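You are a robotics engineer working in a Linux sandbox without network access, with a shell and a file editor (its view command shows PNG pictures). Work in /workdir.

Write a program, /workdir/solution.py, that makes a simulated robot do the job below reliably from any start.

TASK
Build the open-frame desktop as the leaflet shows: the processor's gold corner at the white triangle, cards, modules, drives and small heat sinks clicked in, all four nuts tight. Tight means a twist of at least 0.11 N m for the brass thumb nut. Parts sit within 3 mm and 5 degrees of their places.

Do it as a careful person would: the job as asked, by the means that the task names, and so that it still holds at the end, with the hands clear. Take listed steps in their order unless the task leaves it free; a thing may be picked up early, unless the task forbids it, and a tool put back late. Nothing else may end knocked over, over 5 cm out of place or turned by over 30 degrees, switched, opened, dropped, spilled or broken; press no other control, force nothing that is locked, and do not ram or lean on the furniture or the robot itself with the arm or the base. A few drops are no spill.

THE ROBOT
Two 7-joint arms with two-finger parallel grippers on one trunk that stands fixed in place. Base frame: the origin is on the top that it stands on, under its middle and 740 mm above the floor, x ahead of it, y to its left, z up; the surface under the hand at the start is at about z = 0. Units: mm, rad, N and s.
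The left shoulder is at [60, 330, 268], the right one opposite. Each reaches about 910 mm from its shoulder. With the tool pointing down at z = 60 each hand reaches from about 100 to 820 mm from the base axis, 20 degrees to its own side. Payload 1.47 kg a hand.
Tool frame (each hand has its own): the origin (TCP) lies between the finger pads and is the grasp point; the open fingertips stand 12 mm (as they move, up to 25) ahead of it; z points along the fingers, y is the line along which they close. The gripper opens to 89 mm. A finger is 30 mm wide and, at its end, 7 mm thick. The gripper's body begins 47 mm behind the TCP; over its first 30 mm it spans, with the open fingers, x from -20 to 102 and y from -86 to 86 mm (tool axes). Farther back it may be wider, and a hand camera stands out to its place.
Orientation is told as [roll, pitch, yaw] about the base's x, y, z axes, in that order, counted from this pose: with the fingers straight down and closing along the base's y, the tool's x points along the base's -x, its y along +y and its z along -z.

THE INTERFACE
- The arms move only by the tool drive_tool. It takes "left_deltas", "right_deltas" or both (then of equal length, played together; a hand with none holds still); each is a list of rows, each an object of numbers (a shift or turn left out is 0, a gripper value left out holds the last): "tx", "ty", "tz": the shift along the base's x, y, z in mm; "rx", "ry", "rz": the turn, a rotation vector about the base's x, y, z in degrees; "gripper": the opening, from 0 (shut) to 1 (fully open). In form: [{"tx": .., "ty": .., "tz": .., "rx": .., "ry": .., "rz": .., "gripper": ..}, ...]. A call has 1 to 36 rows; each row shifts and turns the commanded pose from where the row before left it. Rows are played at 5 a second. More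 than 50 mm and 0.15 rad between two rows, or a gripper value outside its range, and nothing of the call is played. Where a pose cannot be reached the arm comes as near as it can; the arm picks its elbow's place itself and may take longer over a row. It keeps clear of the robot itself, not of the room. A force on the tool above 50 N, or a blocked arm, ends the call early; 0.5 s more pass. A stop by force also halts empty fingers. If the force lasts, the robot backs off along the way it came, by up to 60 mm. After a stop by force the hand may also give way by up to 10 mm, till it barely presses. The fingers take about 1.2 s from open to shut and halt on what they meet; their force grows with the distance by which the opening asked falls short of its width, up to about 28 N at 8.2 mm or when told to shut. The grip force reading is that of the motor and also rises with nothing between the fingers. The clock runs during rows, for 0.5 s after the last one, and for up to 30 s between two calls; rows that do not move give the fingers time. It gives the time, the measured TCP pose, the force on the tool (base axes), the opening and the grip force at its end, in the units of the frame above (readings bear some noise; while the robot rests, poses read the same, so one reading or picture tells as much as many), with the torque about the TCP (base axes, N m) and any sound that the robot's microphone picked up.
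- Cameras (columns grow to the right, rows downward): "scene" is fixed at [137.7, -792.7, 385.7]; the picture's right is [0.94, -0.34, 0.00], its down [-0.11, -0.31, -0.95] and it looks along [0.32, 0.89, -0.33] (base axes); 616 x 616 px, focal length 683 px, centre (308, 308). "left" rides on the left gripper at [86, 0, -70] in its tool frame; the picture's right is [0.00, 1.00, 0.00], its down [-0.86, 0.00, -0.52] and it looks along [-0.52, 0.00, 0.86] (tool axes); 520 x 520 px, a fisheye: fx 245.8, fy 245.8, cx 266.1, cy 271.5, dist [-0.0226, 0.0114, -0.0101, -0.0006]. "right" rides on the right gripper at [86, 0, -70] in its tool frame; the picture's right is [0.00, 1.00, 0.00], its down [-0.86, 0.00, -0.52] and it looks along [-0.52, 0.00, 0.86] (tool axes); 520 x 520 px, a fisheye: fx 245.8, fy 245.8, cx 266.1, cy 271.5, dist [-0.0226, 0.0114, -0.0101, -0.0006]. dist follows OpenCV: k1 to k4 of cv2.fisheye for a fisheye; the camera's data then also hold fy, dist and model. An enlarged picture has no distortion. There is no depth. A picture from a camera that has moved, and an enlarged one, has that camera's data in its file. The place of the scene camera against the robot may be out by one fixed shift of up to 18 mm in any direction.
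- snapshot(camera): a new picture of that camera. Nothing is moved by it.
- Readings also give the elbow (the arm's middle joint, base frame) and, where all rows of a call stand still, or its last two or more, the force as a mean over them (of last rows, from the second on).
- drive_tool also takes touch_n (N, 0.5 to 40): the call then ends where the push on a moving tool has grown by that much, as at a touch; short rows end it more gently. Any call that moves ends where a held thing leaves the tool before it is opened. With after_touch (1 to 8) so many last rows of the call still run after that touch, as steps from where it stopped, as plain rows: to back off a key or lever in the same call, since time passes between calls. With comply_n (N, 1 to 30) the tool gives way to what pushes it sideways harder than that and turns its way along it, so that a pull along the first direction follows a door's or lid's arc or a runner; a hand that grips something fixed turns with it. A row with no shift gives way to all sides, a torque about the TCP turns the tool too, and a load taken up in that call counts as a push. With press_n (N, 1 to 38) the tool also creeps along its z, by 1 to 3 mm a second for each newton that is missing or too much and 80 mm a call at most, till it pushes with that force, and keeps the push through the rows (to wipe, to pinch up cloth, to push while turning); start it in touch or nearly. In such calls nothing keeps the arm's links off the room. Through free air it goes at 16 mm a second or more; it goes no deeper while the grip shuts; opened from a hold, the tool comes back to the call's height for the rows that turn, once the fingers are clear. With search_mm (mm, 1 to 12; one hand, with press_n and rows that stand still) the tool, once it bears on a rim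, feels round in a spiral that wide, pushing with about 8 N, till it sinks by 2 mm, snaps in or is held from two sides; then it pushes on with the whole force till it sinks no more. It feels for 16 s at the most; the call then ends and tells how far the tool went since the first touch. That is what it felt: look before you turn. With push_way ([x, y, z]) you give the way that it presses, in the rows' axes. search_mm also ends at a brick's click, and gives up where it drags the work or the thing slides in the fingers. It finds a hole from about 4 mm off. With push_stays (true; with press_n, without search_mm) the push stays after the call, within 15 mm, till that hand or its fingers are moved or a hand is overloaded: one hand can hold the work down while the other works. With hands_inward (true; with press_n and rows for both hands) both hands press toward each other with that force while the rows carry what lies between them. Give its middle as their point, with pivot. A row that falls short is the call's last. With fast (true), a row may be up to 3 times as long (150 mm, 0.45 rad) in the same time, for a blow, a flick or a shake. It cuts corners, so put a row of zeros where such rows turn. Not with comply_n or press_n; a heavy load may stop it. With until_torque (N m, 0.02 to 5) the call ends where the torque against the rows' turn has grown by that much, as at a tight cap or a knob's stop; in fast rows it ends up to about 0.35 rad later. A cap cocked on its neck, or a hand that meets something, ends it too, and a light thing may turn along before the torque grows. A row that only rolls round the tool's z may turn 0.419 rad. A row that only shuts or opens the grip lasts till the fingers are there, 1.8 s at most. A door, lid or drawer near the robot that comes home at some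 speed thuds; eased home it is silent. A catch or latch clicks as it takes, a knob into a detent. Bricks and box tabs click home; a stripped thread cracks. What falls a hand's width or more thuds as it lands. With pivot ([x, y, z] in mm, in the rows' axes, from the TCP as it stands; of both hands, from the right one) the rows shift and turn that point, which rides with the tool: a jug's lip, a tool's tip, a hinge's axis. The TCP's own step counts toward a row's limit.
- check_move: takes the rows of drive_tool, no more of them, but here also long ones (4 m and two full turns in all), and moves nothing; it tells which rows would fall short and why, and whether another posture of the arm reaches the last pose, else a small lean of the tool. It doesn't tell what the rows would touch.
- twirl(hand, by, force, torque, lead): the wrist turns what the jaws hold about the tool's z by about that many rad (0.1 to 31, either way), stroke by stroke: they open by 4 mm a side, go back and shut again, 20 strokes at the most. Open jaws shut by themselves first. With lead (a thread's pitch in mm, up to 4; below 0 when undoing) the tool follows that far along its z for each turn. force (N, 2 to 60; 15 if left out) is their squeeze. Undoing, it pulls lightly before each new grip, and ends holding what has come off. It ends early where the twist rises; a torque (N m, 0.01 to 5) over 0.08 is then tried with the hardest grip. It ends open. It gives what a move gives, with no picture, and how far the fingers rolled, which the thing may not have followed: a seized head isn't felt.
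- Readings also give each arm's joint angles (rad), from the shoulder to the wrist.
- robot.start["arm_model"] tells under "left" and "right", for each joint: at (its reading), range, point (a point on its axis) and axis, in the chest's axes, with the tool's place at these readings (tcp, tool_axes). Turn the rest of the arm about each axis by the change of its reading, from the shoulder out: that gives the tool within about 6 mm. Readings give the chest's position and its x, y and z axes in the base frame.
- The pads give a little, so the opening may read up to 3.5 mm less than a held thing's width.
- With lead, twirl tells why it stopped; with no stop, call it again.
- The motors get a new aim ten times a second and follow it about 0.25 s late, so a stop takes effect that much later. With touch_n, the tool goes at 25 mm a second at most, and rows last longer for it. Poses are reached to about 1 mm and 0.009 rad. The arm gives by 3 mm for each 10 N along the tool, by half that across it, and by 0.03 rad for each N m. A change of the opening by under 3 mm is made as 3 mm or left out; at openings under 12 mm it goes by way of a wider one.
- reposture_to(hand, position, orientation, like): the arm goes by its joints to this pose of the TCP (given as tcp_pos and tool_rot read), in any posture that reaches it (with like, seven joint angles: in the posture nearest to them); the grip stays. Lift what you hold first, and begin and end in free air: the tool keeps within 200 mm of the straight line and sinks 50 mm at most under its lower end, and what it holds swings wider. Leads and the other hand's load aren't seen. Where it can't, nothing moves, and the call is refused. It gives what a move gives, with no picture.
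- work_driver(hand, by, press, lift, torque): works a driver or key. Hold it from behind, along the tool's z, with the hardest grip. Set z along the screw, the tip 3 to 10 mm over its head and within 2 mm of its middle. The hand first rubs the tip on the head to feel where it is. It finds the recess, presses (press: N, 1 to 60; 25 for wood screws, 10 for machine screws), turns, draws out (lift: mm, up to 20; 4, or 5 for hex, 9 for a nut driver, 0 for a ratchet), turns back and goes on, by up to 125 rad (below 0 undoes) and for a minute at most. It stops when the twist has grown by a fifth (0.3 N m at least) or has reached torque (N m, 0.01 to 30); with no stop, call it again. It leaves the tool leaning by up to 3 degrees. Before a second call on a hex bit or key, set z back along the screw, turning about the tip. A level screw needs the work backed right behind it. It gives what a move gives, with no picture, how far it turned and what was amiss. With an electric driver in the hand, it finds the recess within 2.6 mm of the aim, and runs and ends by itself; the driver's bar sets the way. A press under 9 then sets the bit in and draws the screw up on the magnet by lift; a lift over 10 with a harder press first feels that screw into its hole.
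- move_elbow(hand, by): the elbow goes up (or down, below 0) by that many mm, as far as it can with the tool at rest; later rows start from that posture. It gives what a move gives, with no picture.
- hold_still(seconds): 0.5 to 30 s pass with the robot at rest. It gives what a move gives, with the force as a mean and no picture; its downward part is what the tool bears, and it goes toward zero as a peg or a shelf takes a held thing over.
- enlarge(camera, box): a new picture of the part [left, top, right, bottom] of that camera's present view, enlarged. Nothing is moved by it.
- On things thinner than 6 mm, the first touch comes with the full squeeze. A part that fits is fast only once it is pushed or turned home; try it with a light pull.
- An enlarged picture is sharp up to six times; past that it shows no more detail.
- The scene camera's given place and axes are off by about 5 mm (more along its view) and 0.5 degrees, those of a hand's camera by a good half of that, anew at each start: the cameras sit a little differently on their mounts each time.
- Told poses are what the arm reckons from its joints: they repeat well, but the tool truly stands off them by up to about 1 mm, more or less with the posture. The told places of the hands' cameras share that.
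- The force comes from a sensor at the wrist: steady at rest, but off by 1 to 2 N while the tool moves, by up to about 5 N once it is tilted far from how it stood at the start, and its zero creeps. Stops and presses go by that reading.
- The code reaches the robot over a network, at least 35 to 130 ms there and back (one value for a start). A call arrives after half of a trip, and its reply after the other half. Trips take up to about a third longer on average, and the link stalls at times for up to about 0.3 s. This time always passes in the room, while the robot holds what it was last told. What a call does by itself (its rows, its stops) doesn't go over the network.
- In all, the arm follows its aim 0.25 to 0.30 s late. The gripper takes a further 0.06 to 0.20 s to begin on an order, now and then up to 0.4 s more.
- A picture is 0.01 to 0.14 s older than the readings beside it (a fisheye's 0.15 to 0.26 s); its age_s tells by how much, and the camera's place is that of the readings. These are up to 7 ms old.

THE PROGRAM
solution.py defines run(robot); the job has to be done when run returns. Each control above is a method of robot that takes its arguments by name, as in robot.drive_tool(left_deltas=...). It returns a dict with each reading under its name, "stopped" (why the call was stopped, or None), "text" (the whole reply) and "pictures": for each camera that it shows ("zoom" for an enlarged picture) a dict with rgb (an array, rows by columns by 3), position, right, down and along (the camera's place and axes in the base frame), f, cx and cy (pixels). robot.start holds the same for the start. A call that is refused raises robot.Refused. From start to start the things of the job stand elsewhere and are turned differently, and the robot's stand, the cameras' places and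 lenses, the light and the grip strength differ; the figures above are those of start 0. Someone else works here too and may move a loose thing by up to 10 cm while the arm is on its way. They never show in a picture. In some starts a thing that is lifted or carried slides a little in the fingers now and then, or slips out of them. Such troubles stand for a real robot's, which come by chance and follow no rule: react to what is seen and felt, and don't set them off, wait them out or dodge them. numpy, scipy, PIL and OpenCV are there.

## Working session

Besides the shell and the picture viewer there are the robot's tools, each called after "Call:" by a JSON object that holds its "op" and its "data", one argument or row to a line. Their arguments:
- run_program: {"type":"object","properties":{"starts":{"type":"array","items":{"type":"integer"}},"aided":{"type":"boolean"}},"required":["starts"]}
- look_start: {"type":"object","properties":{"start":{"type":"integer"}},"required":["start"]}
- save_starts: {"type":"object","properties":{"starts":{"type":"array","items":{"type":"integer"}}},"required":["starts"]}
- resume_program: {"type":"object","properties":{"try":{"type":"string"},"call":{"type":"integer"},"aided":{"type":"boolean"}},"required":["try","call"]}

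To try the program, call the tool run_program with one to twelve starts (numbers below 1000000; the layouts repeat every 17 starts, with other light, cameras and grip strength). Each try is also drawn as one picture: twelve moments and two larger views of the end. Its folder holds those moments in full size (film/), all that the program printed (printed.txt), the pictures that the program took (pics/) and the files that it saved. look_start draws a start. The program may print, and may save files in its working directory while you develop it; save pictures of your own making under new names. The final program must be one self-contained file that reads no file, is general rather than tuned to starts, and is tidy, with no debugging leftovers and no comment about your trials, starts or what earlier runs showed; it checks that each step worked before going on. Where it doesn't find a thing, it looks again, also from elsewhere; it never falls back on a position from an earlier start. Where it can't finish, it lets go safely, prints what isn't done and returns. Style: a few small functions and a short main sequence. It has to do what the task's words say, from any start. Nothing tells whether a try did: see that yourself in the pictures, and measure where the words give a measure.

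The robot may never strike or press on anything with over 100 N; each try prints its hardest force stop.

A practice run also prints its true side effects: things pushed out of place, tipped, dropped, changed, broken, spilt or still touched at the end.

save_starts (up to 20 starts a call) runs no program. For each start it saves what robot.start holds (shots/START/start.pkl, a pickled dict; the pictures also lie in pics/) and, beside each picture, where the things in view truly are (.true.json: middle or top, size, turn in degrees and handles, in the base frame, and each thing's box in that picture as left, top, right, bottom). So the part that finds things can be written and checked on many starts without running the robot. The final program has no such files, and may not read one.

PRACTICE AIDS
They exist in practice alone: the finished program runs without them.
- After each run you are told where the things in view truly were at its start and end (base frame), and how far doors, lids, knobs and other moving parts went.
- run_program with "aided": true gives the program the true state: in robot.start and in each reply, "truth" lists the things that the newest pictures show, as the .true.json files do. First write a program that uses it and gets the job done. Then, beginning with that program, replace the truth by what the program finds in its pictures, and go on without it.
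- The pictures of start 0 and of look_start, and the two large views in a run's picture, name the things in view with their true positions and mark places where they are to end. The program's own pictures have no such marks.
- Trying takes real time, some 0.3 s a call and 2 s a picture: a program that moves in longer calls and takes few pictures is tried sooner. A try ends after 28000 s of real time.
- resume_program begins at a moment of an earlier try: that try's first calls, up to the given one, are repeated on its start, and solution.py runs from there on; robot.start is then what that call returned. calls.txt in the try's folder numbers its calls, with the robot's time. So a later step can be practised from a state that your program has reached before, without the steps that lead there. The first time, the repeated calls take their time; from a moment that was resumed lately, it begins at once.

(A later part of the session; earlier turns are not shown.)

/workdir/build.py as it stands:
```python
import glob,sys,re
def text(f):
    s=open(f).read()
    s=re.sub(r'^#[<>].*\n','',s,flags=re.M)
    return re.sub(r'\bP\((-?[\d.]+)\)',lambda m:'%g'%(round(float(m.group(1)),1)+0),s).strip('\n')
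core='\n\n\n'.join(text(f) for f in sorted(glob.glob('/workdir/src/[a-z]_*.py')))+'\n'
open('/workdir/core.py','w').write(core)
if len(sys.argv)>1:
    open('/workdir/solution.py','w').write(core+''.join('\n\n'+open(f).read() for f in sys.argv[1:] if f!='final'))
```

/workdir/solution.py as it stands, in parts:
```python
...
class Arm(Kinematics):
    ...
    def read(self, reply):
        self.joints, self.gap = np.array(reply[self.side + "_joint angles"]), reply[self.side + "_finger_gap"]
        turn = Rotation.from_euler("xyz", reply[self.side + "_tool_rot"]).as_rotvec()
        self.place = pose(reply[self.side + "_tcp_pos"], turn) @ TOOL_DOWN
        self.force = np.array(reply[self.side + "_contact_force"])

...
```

```bash
cd /workdir && cat src/c_vision.py
```

```text
# ---------------------------------------------------------------- pictures

CAMERA_IN_TOOL = pose((86, 0, -70), -31.1 * DEG * Y) @ pose(turn=np.pi / 2 * Z)
STEPS = np.arange(-14, 15)  # where a picture is read across an expected edge


def pixels_of(lens, points):
    """Where points, given in a camera's axes, show in its picture."""
    if "dist" in lens:
        off_axis = np.linalg.norm(points[..., :2], axis=-1, keepdims=True)
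        angle = np.arctan2(off_axis, points[..., 2:])
        flat = unit(points[..., :2]) * angle * np.polyval(np.r_[lens["dist"][::-1], 1], angle ** 2)
    else:
        flat = points[..., :2] / np.maximum(points[..., 2:], 1e-3)
    return flat * lens["f"] + [lens["cx"] - 0.5, lens["cy"] - 0.5]


def tones(rgb):
    """Two measures of hue and one of brightness."""
    red, green, blue = np.moveaxis(np.log(np.maximum(rgb, 0) + 18), -1, 0)
    return np.stack([red - green, blue - green, (red + green + blue) / 3], -1)


def likeness(rgb, colours):
    """How like the palette's colours the given ones are, from 0 to 1."""
    seen, palette = tones(rgb), PALETTE[colours]
    offset = seen - tones(palette[..., :3] * (rgb.sum(-1) / palette[..., :3].sum(-1))[..., None])
    offset[..., 2] = seen[..., 2] - tones(palette[..., :3])[..., 2]
    return np.exp(-((offset / palette[..., [3, 3, 4]]) ** 2).sum(-1) / 2)


def table_gains(rgb, slack):
    """The gains of red, green and blue that bring the table, where it shows, to its colour."""
    small = cv2.resize(rgb.astype(np.float32), (52, 52), interpolation=cv2.INTER_AREA).reshape(-1, 3)
    off_hue = np.linalg.norm((tones(small) - tones(PALETTE[0, :3]))[:, :2], axis=1)
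    table = small[(off_hue < slack) & (small.min(1) > 35) & (small.max(1) < 250)]
    return 1.1 * PALETTE[0, :3] / np.median(table[table[:, 1] >= np.median(table[:, 1])], 0) if len(table) > 200 else np.ones(3)


def tint_of(rgb):
    """The gains that take a camera's colour cast out, from a picture that shows much of the table."""
    tint = np.ones(3)
    for slack in (0.14, 0.1, 0.07):
        tint = tint * table_gains(rgb * tint, slack)
    return tint / tint[1]


class View:
    """A picture with the pose of its camera and the things that ride with it."""
    novelty = 1.0  # a half-size map of where a thing that is looked for may have come to

    def __init__(self, picture, mount, tint, riders, station):
        self.rgb, self.mount, self.riders = picture["rgb"], mount, riders
        self.station = station  # how to take it again
        self.lens = {key: picture[key] for key in ("f", "cx", "cy", "dist") if key in picture}
        told = pose_of_axes(*(picture[key] for key in ("position", "right", "down", "along")))
        self.told = pose(told[:3, 3], turn_of(told))
        self.gains = tint * table_gains(self.rgb * tint, 0.08)[1]

    @property
    def camera(self):
        return self.told @ self.mount

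    def pixels(self, points):
        return pixels_of(self.lens, placed(inv(self.camera), points))

    def shows(self, points, border=3):
        pixels = self.pixels(points)
        return ((pixels > border) & (pixels < len(self.rgb) - 1 - border)).all(-1)

    def rays(self, pixels):
        flat = (pixels - [self.lens["cx"] - 0.5, self.lens["cy"] - 0.5]) / self.lens["f"]
        if "dist" in self.lens:
            angles = np.linspace(0, 1.5, 100)
            bent = angles * np.polyval(np.r_[self.lens["dist"][::-1], 1], angles ** 2)
            flat = unit(flat) * np.tan(np.interp(np.linalg.norm(flat, axis=1, keepdims=True), bent, angles))
        return turned(self.camera, unit(np.c_[flat, np.ones(len(flat))]))

    def colours(self, pixels, blur=0.7):
        """The balanced colours at a table of pixels."""
        image = cv2.GaussianBlur(self.rgb.astype(np.float32), (0, 0), blur)
        pixels = pixels.astype(np.float32)
        return cv2.remap(image, pixels[..., 0], pixels[..., 1], cv2.INTER_LINEAR, borderMode=cv2.BORDER_REPLICATE) * self.gains

    def hits(self, rays, things):
        """The depth, colour and normal of what the rays meet first among (shape, pose) pairs."""
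        depths, colours, normals = np.full(len(rays), 1e4), np.full(len(rays), -1), np.zeros((len(rays), 3))
        for shape, place in list(things) + self.riders:
            depth, faces = shape.cast(placed(inv(place), self.camera[:3, 3]), rays @ place[:3, :3])
            nearer = depth < depths
            depths[nearer], colours[nearer] = depth[nearer], shape.colours[faces[nearer]]
            normals[nearer] = turned(place, shape.normals[faces[nearer]])
        return depths, colours, normals

    def grid(self, step):
        return np.stack(np.meshgrid(*[np.arange((step - 1) / 2, len(self.rgb), step)] * 2), -1)

    def layers(self, things):
        """Coarse half-size maps of the depth and the colour of the things."""
        grid, size = self.grid(6), (len(self.rgb) // 2,) * 2
        return [cv2.resize(layer.reshape(grid.shape[:2]), size, interpolation=cv2.INTER_NEAREST)
                for layer in self.hits(self.rays(grid.reshape(-1, 2)), things)[:2]]

    def covered(self, things):
        """A half-size map of where the things show."""
        return cv2.dilate(np.float32(self.layers(things)[1] >= 0), np.ones((5, 5)))

    def changes_since(self, old):
        """A half-size map of how surely each pixel differs from an older view that was taken from the same place."""
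        grid, eye = self.grid(2), self.camera[:3, 3]
        rays = self.rays(grid.reshape(-1, 2))
        before = old.pixels(eye - rays * eye[2] / rays[:, 2:]).reshape(grid.shape)
        now, was = (np.log(view.colours(pixels, 1) + 30).astype(np.float32) for view, pixels in ((self, grid), (old, before)))
        flow = cv2.calcOpticalFlowFarneback(*(100 * image.mean(2) for image in (now, was)), None, 0.5, 3, 41, 3, 5, 1.2, 0)
        shifted = cv2.remap(was, np.float32(grid / 2 - 0.25 + flow), None, cv2.INTER_LINEAR, borderMode=cv2.BORDER_REPLICATE)
        excess = np.min([np.linalg.norm(now - np.clip(now, cv2.erode(image, None), cv2.dilate(image, None)), axis=2)
                         for image in (was, shifted)], 0)
        return cv2.dilate(excess ** 4 / (excess ** 4 + 0.1 ** 4), None)

    def sees(self, points, things):
        seen = self.shows(points)
        sight = points[seen] - self.camera[:3, 3]
        seen[seen] = self.hits(unit(sight), things)[0] > np.linalg.norm(sight, axis=1) - 0.3
        return seen


@dataclass
class Trace:
    """Points on the edges that a view should show, and the edges that its picture has across each of them."""
    points: np.ndarray
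    across: np.ndarray  # in pixels per step
    weights: np.ndarray
    places: np.ndarray  # in steps
    strengths: np.ndarray


def trace(view, shape, place, others, grain, limit):
    """Reads the picture across the shape's edges, in steps of about grain mm."""
    things = [(shape, place)] + others
    points, along = placed(place, shape.edges[0]), turned(place, shape.edges[1])
    chosen = RNG.permutation(np.flatnonzero(view.shows(points)))[:3 * limit]
    chosen = chosen[view.sees(points[chosen], things)]
    points, along = points[chosen], along[chosen]
    pixels = view.pixels(points)
    tangents = view.pixels(points + 0.01 * along) - pixels
    scale = view.lens["f"] / np.linalg.norm(placed(place, shape.middle) - view.camera[:3, 3])
    weights = np.minimum(1, np.linalg.norm(tangents, axis=1) * 100 / scale)
    tangents = unit(tangents)
    across = tangents[:, ::-1] * [1, -1]
    (depth_a, colour_a, normal_a), (depth_b, colour_b, normal_b) = (
        view.hits(view.rays(pixels + side * across), things) for side in (-0.8, 0.8))
    crease, jump = (normal_a * normal_b).sum(1) < 0.8, np.abs(depth_a - depth_b) > 4
    weights *= np.where(colour_a != colour_b, 1, 0.4 * (crease | jump))
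    kept = np.flatnonzero(weights > 0.1)[:limit]
    if len(kept) == 0:
        return None
    step = max(0.6, grain * scale)
    line = pixels[kept, None] + step * STEPS[:, None] * across[kept, None]
    rgb = view.colours(np.vstack([line + 1.5 * step * k * tangents[kept, None] for k in (-1, 0, 1)]), 0.8 * step)
    rgb = rgb.reshape(3, len(kept), -1, 3).mean(0)
    slope = np.linalg.norm(np.gradient(rgb, axis=1), axis=2)
    before, here, after = slope[:, 1:-3], slope[:, 2:-2], slope[:, 3:-1]
    places = STEPS[2:-2] + np.clip((after - before) / (2 * np.maximum(2 * here - before - after, 1e-6)), -0.5, 0.5)
    contrast = np.linalg.norm(rgb[:, 4:] - rgb[:, :-4], axis=2) / (25 + (rgb[:, 4:] + rgb[:, :-4]).mean(2) / 2)
    strengths = (here >= before) * (here > after) * contrast ** 2 / (contrast ** 2 + 0.2 ** 2)
    for colour, side in ((colour_a[kept, None], rgb[:, :-4]), (colour_b[kept, None], rgb[:, 4:])):
        strengths *= np.where(colour < 0, 1, 0.45 + 0.55 * likeness(side, colour) ** 0.25)
    lighter = tones(PALETTE[colour_b, :3])[:, 2] - tones(PALETTE[colour_a, :3])[:, 2]
    marking = (~crease & ~jump & (np.abs(lighter) > 0.45))[kept, None]
    strengths[marking & (lighter[kept, None] * (rgb[:, 4:] - rgb[:, :-4]).sum(2) < 0)] *= 0.2
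    return Trace(points[kept], across[kept] / step, weights[kept], places, strengths)


def align(rates, traces, offset, tries):
    """The change, in standard deviations, that lays the traces' points on edges; and the share that then lies on one."""
    weights, places, strengths = (np.concatenate([getattr(t, key) for t in traces]) for key in ("weights", "places", "strengths"))
    change = np.zeros(rates.shape[1])
    nearness = strengths @ np.exp(-np.subtract.outer(STEPS[2:-2], STEPS) ** 2 / 3) / (1 + strengths.sum(1, keepdims=True) / 8)
    reach = np.minimum(1, 5 / np.sqrt((rates ** 2).mean(0) + 1e-9))
    for width in (1, 0.5, 0.3, 0.15) if tries else ():
        changes = change + width * reach * RNG.normal(size=(tries, len(change))) * (np.arange(tries) > 0)[:, None]
        steps = np.clip(np.rint(changes @ rates.T), STEPS[0], STEPS[-1]).astype(int) - STEPS[0]
        scores = nearness[np.arange(len(weights)), steps] @ weights / weights.sum()
        change = changes[np.argmax(scores - 0.002 * ((changes + offset) ** 2).sum(1))]
    for width in (2, 1.6, 1.3, 1.1, 1, 1, 1, 1):
        pull = strengths * np.exp(-((places - (rates @ change)[:, None]) / width) ** 2 / 2)
        trust = weights * pull.sum(1) / (pull.sum(1) + 0.25) * min(1, 100 / weights.sum())
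        aims = (pull * places).sum(1) / (pull.sum(1) + 1e-9)
        change = np.linalg.solve(rates.T * trust @ rates + np.eye(len(change)), rates.T @ (trust * aims) - offset)
    return change, weights @ np.minimum(1, 1.6 * pull.sum(1)) / weights.sum()


def colour_match(shape, place, views, others):
    """The share of the shape's visible surface that has its colour in the views."""
    points, faces = (values[:500] for values in shape.skin)
    points, match, total = placed(place, points), 0, 1e-9
    for view in views:
        seen = view.sees(points, [(shape, place)] + others)
        if seen.any():
            facing = np.abs((turned(place, shape.normals[faces[seen]]) * unit(points[seen] - view.camera[:3, 3])).sum(1))
            match += facing @ likeness(view.colours(view.pixels(points[seen])[None])[0], shape.colours[faces[seen]]) ** 0.25
            total += facing.sum()
    return match / total


def fit(shape, guess, views, spread, others=(), axes=np.eye(4), mount_spread=np.zeros(6), finest=0.0, stretch=0.0):
    """Lays the shape's edges on those in the views. Gives its pose and how well it fits, from 0 to 1.

    spread tells how far the guess may be out, along and about the given axes, and stretch how far its size may be, as a share.
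    Each view may be a little out too; with a mount_spread the mount that the views share is corrected in place.
    """
    others, basis = list(others), np.kron(np.eye(2), axes[:3, :3]) * spread
    centred, mount = guess @ pose(shape.middle), views[0].mount.copy()
    slack = 0.0015 if len(views) > 1 else 0
    views = [copy.copy(view) for view in views]
    told = [view.told for view in views]
    zooms = [stretch * placed(inv(view.camera), centred[:3, 3]) for view in views]

    def arranged(state):
        if np.any(mount_spread):
            views[0].mount[:] = mount @ nudged(np.eye(4), state[6:12] * mount_spread)
        for view, was, zoom, slip in zip(views, told, zooms, state[12:].reshape(-1, 3)):
            view.told = was @ pose(slip[2] * zoom, np.r_[slip[:2] * slack, 0])
        return nudged(centred, basis @ state[:6]) @ pose(-shape.middle)

    state, support = np.zeros(12 + 3 * len(views)), 0
    grain = (np.max(spread[:3]) + np.max(spread[3:]) * shape.radius / 2 + np.max(mount_spread)) / 6
    pixel = min(np.linalg.norm(centred[:3, 3] - view.camera[:3, 3]) / view.lens["f"] for view in views)
    finest = max(finest, 0.6 * pixel, 0.12)
    grains = np.geomspace(max(grain, finest), finest, 2 + int(np.log2(max(grain / finest, 1))))
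    for grain in grains:
        place, traces, rates = arranged(state), [], []
        for k, view in enumerate(views):
            found = trace(view, shape, place, others, grain, 250 if grain > finest else 700)
            if found is not None:
                local = placed(inv(view.camera), found.points)
                slopes = np.stack([pixels_of(view.lens, local + 0.01 * axis) - pixels_of(view.lens, local) for axis in np.eye(3)], 1)
                slopes = 100 * (slopes * found.across[:, None]).sum(2)
                outer, of_camera = turned(view.camera, slopes), -np.c_[slopes, np.cross(local, slopes)]
                rate = np.zeros((len(local), len(state)))
                rate[:, :6] = np.c_[outer, np.cross(found.points - placed(place, shape.middle), outer)] @ basis
                rate[:, 6:12] = of_camera * mount_spread
                rate[:, 12 + 3 * k:15 + 3 * k] = np.c_[of_camera[:, 3:5] * slack, of_camera[:, :3] @ zooms[k]]
                traces.append(found)
                rates.append(rate)
        if sum(found.weights.sum() for found in traces) < 8:
            return guess, 0.0
        change, support = align(np.vstack(rates), traces, state, 300 if grain > finest else 0)
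        state += change
    place = arranged(state)
    return place, support * colour_match(shape, place, views, others)


def refit(fitted, guess, spread, wide, rivals=()):
    """A fit within spread of the guess, unless one within wide of it, or of a rival guess, is far better."""
    near = best = fitted(guess, spread)
    for starts, gain in (([guess], 1.3), (rivals, 1.7)):
        if len(starts):
            far = fitted(best_of(fitted(start, wide) for start in starts)[0], spread)
            best = best_of([best, far]) if far[1] > gain * max(near[1], 0.12) + 0.03 else best
    return best


def clue_maps(view, shape, known, under):
    """Half-size maps of how much each pixel speaks for the ground, for each of the shape's colours and, last, for an edge."""
    rgb = cv2.pyrDown(view.rgb).astype(np.float32) * view.gains
    (depth, taken), (ground_depth, ground) = view.layers(known), view.layers(under)
    taken, ground = (taken >= 0) & (depth <= ground_depth), ground.clip(0)
    slope = np.linalg.norm(np.concatenate(np.gradient(np.log(rgb + 40), axis=(0, 1)), 2), axis=2)
    bare = np.maximum(likeness(rgb, 0), likeness(rgb, ground)) ** 0.4 / (1 + (cv2.blur(slope, (3, 3)) / 0.12) ** 4)
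    maps = np.zeros((len(PALETTE) + 1,) + rgb.shape[:2], np.float32)
    for colour in set(shape.colours):
        like = likeness(rgb, colour) ** 0.5
        maps[colour] = np.clip(np.log((like + 0.02) / (like.mean() + 0.05)), -1.5, 1.5) + 0.5 - bare
        maps[colour][cv2.dilate(np.uint8(ground == colour), np.ones((3, 3))) > 0] *= 0.3
    edges = slope ** 2 / (slope ** 2 + 0.15 ** 2)
    maps[-1] = cv2.GaussianBlur(edges, (0, 0), 1) - 0.5 * cv2.GaussianBlur(edges, (0, 0), 6)
    maps = np.minimum(maps, maps * view.novelty)
    maps[0] = np.maximum(bare, 1 - view.novelty) - 0.8
    taken[[0, -1]] = taken[:, [0, -1]] = True
    maps[:, taken] = 0
    return maps


def clue_points(shape, rest):
    """Points on the faces that show in a rest, on the ground round it and on the edges; their normals, and their maps."""
    def open_above(points):
        above = placed(inv(rest), 1e4 * Z)
        return shape.cast(above, unit(points - above))[0] > np.linalg.norm(points - above, axis=1) - 1

    (points, faces), edges = shape.skin, RNG.permutation(shape.edges[0])[:400]
    odds = open_above(points + 2 * shape.normals[faces]) * (0.25 + turned(rest, shape.normals[faces])[:, 2].clip(0))
    odds /= np.sqrt(np.bincount(shape.colours[faces], odds) + 1)[shape.colours[faces]]
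    shown, edges = RNG.choice(len(faces), 110, p=odds / odds.sum()), edges[open_above(edges)][:60]
    corners, outward = placed(rest, shape.corners), ring(0, 1, 32)
    sides = ConvexHull(corners[:, :2] - corners[:, :2].mean(0)).equations
    rates = outward[:, :2] @ sides[:, :2].T / (6 - sides[:, 2])
    halo = np.r_[corners[:, :2].mean(0), corners[:, 2].min()] + outward / rates.max(1)[:, None]
    facing = unit(np.c_[sides[rates.argmax(1), :2], np.full(32, 0.2)])
    return (np.vstack([points[shown], placed(inv(rest), halo), edges]).astype(np.float32),
            np.vstack([shape.normals[faces[shown]], turned(inv(rest), facing)]),
            np.r_[shape.colours[faces[shown]], np.zeros(32, int), np.full(len(edges), -1)])


def clue_scores(shape, points, normals, layers, places, views, maps):
    """A quick, rough measure of how well the shape fits the views at each of many places."""
    scores, counts = np.zeros(len(places)), np.zeros(len(places))
    for view, layer_maps in zip(views, maps):
        shown = view.shows(placed(places, shape.middle), 20)
        in_camera = (inv(view.camera) @ places[shown]).astype(np.float32)
        pixels = np.clip(pixels_of(view.lens, placed(in_camera, points)) / 2 + 0.5, 0, layer_maps.shape[1] - 1).astype(int)
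        clues = layer_maps[layers, pixels[..., 1], pixels[..., 0]]
        sight = np.einsum("nji,nj->ni", in_camera[:, :3, :3], unit(in_camera[:, :3, 3]))
        facing = np.maximum(0, -sight @ normals.T)
        for group, weight in ((np.flatnonzero(layers > 0), 1), (np.flatnonzero(layers == 0), 2)):
            scores[shown] += weight * (clues[:, group] * facing[:, group]).sum(1) / (facing[:, group].sum(1) + len(group) / 40)
        scores[shown] += 3 * clues[:, layers < 0].mean(1)
        counts += shown
    return scores / (counts + 0.1)


def freshness(shape, places, views):
    """For each place, how much of the shape's edges would lie where the views that show it best have changed."""
    shares = np.full((len(views) + 1,) + places.shape[:-2], 0.15)
    points = placed(places, shape.edges[0][::1 + len(shape.edges[0]) // 80])
    for k, view in enumerate(views):
        columns, rows = np.moveaxis(np.clip(view.pixels(points) / 2, 0, len(view.novelty) - 1).astype(int), -1, 0)
        shares[k] = (view.novelty[rows, columns] * view.shows(points)).mean(-1)
    return np.sort(shares, 0)[-2:].mean(0)


def steadiness(shape, places):
    """For each place, from 1 down to a half as the shape would stand ever taller on an ever narrower foot."""
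    spread = turned(places, places[..., :3, :3] @ np.cov(shape.skin[0].T))
    return np.clip(2.2 * np.sqrt(np.linalg.eigvalsh(spread[..., :2, :2])[..., 0] / spread[..., 2, 2]), 0.5, 1)


def likely_spots(shape, layers, views, maps, height, around, radius, count):
    """Many spots near around, most of them where the views show the shape's colours and edges at the height for that spot."""
    shares = np.r_[np.bincount(layers[layers > 0], minlength=len(PALETTE)) / (layers > 0).sum(), 2]
    spots = RNG.uniform(-radius, radius, (5 * count, 2)) + around[:2]
    spots, odds = np.c_[spots, height(spots)], np.full(len(spots), 1e-6)
    for view, layer_maps in zip(views, maps):
        size = 1 + shape.radius * view.lens["f"] / view.camera[2, 3] / 6
        likely = cv2.GaussianBlur(np.maximum(np.tensordot(shares, np.maximum(layer_maps, -0.3), 1), 0), (0, 0), size)
        shown = view.shows(spots)
        columns, rows = (view.pixels(spots[shown]) / 2).astype(int).T
        odds[shown] = np.maximum(odds[shown], likely[rows, columns] ** 2)
    return spots[RNG.choice(len(spots), count, p=odds / odds.sum()), :2]


def relief_of(things, around, radius):
    """A function that gives the height of the things over points near around."""
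    steps, eye = np.arange(-radius, radius, 3.0), np.r_[around[:2], 1e5]
    sight = np.stack(np.meshgrid(steps, steps, -eye[2], indexing="ij"), -1).reshape(-1, 3)
    depths = np.min([shape.cast(placed(inv(place), eye), unit(sight) @ place[:3, :3])[0] for shape, place in things], 0)
    heights = np.maximum(0, np.linalg.norm(sight, axis=1) - depths).reshape(len(steps), -1)

    def relief(points):
        cells = np.clip((points[..., :2] - around[:2] + radius) / 3 + 0.5, 0, len(steps) - 1).astype(int)
        return heights[cells[..., 0], cells[..., 1]]
    return relief


def settled(shape, place, relief):
    """The nearest pose in which the shape lies level on one of its sides, on what is under it."""
    corners = np.vstack([rings.reshape(-1, 3) for rings in massive(shape.solids)])
    sides = ConvexHull(corners).equations
    normals, heights = turned(place, sides[:, :3]), -sides @ np.r_[shape.skin[0].mean(0), 1]
    down = normals[np.argmin(heights + 1e3 * np.maximum(0, 0.95 + normals[:, 2]))]
    place = nudged(place @ pose(shape.middle), np.r_[0, 0, 0, np.cross(Z, down)]) @ pose(-shape.middle)
    feet = placed(place, corners)
    return raised(place, np.median(relief(feet)) - feet[:, 2].min())


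def flat(points):
    return np.zeros(points.shape[:-1])


class Hunt:
    """The search for a shape near around. The known things hide what lies behind them; it may lie on those under it."""

    def __init__(self, shape, views, around, radius, known=(), under=(), relief=flat, credit=lambda places: 1):
        self.shape, self.views, self.around, self.radius, self.others = shape, views, around, radius, [*known, *under]
        self.relief, self.credit = relief, credit
        self.maps = [clue_maps(view, shape, known, under) for view in views]
        hull = shape.corners[ConvexHull(shape.corners).vertices]
        self.feet = hull if relief is flat else np.vstack([hull, shape.skin[0][:50]])

    def hopes(self, rest, lean, floors, spin):
        """Rough (place, score) pairs for the shape lying about in a rest, between floors above the relief."""
        shape, count = self.shape, int(np.clip(100 * self.radius, 9000, 24000))
        points, normals, layers = clue_points(shape, rest)
        middle = points[layers != 0].mean(0)

        def places_of(states):
            places = pose(states[:, :3] * [1, 1, 0], states[:, 3:] * [1, 1, 0]) @ pose(turn=states[:, 3:] * Z) @ rest @ pose(-middle)
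            feet = placed(places, self.feet)
            places[:, 2, 3] += np.maximum((self.relief(feet) - feet[..., 2]).max(1) + np.clip(states[:, 2], *floors), -feet[..., 2].min(1))
            return places

        height = np.mean(floors) - turned(rest, self.feet - middle)[:, 2].min()
        states = np.c_[likely_spots(shape, layers, self.views, self.maps, lambda spots: self.relief(spots) + height, self.around, self.radius, count),
                       RNG.uniform((floors[0], -lean / 2, -lean / 2, -spin), (floors[1], lean / 2, lean / 2, spin), (count, 4))]
        jitter = np.array([shape.radius / 8, shape.radius / 8, np.ptp(floors) / 2, *[min(lean / 2, 0.3)] * 2, spin / 16])
        for keep in (80, 50, 30, 20, 14, 10, 7):
            scores = clue_scores(shape, points, normals, layers, places_of(states), self.views, self.maps)
            best = peaks(states, scores, max(shape.radius / 3, self.radius / 40), 2 * keep)
            scores = scores[best] + self.credit(places_of(states[best])) - 1
            order = np.argsort(-scores)[:keep]
            scores, best = scores[order], states[best[order]]
            states = np.repeat(best, 50, 0)
            states += jitter * RNG.normal(size=states.shape) * RNG.random((len(states), 1)) * (np.arange(len(states)) % 50 > 0)[:, None]
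            jitter *= 0.75
        return list(zip(places_of(best), scores))

    def fitted(self, place, spread):
        """The fit from a place. Its quality counts less where much of the shape would be hidden, or show only edge-on."""
        shape, views = self.shape, showing(self.views, placed(place, self.shape.middle))
        place, quality = fit(shape, place, views, np.array(spread), self.others, finest=0.35)
        shown = np.mean([view.sees(placed(place, shape.skin[0][:100]), self.others).mean() for view in views])
        bulk, sights = np.cov(shape.skin[0].T), unit(placed(inv(place), np.array([view.camera[:3, 3] for view in views])) - shape.middle)
        broadside = np.sqrt(np.linalg.eigvalsh(bulk)[0] * (sights @ inv(bulk) * sights).sum(1).max())
        return place, quality * self.credit(place) * min(1, shown / 0.6) * np.clip(2 * broadside, 0.5, 1)

    def finds(self, rests, leans=(0,), floors=(0, 0), spin=np.pi):
        """(Pose, quality) pairs for the shape lying about in the rests, the best first."""
        spread = np.array([2.5, 2.5, 0.3 + np.ptp(floors) / 4, *[0.003 + min(max(leans) / 3, 0.12)] * 2, 0.06])
        hopes = [self.hopes(rest, lean, floors, spin) for rest in rests for lean in leans]
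        further = sorted((hope for kind in hopes for hope in kind[1:]), key=lambda hope: -hope[1])
        finds = [self.fitted(place, spread) for place, _ in [kind[0] for kind in hopes] + further[:8]]
        for wider in (5, 3, 4, 2):
            finds.append(self.fitted(best_of(finds)[0], spread * [wider, wider, 1, 1, 1, wider ** 0.5]))
        return sorted(finds, key=lambda found: -found[1])


def peaks(states, scores, apart, count):
    """The best states that differ in place or turn."""
    best, scores = [], scores.copy()
    while len(best) < count and scores.max() > -99:
        best.append(scores.argmax())
        offsets = states - states[best[-1]]
        scores[(np.hypot(*offsets.T[:2]) < apart) & (np.cos(offsets[:, 5]) > 0.85)] = -99
    return np.array(best)


def best_of(finds):
    return max(finds, key=lambda found: found[1])


def showing(views, point):
    """The few views that show a point best."""
    ranked = sorted(views, key=lambda view: np.abs(view.pixels(point) - len(view.rgb) / 2).max())
    return ranked[:1] + [view for view in ranked[1:3] if view.shows(point, 20)]


def table_edge(views, axis, start):
    """How far beyond start the table's blue reaches along the base's x or y."""
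    along, across = np.meshgrid(np.arange(start, max(860.0, start + 60)), np.arange(250, 680, 5) if axis else np.arange(-350, 650, 8))
    points = np.stack([across, along, 0 * along] if axis else [along, across, 0 * along], -1)
    blue = np.zeros(along.shape, bool)
    for view in views:
        rgb = view.colours(view.pixels(points))
        blue |= view.shows(points) & (likeness(rgb * 122 / (rgb[..., 1:2] + 1), 0) > 0.05) & (rgb[..., 2] > 50)
    share = np.convolve(blue.mean(0), np.ones(5) / 5, "same")
    drop = share[:-45] - np.lib.stride_tricks.sliding_window_view(share[6:], 40).max(1)
    return along[0, np.argmax(drop) + 3]
```

```bash
cd /workdir; ls; wc -l solution.py; cp solution.py /tmp/sol_before.py; python3 build.py final; cmp solution.py /tmp/sol_before.py && echo same; python3 -c "import ast;ast.parse(open('/workdir/solution.py').read())"; python3 -m pyflakes solution.py 2>/dev/null | head
```

```text
G_COOLER.pkl
G_DRIVE.pkl
G_FAN.pkl
G_FLASH.pkl
G_GRAPHICS.pkl
G_MEMORY.pkl
G_NETWORK.pkl
G_POWER.pkl
G_PROCESSOR.pkl
G_REGULATOR_SINK.pkl
__pycache__
ba.py
ba0.0.pkl
ba0.5.pkl
build.py
core.py
cs.py
data
dev.py
dev.txt
devlog.py
e1.py
e10.py
e2.py
e3.py
e4.py
e5.py
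e6.py
e7.py
e8.py
e9.py
ed.py
edit1.py
edit2.py
exp.py
exp_all.py
exp_coin.py
exp_coin2.py
exp_drop.py
exp_probe.py
exp_sub.py
exp_sub2.py
kin0.py
lg.py
lib0.py
mounts.pkl
o1.txt
o2.txt
off.py
ov.py
pc.py
pics
probe.pkl
probe_like.py
pv.py
runs
shots
solution.py
src
src_018
src_019
src_025
src_026
src_029
src_031
src_032
src_034
start0
t.py
t1.py
t10.py
t11.py
t12.py
t13.py
t14.py
t15.py
t16.py
t17.py
t18.py
t19.py
t2.py
t20.py
t21.py
t22.py
t23.py
t24.py
t25.py
t26.py
t27.py
t28.py
t29.py
t3.py
t30.py
t31.py
t32.py
t33.py
t34.py
t35.py
t36.py
t37.py
t38.py
t39.py
t4.py
t40.py
t41.py
t42.py
t43.py
t44.py
t45.py
t46.py
t47.py
t48.py
t49.py
t5.py
t50.py
t51.py
t52.py
t53.py
t6.py
t7.py
t7a.txt
t7b.txt
t8.py
t9.py
tab.py
util.py
v
2289 solution.py
same
```

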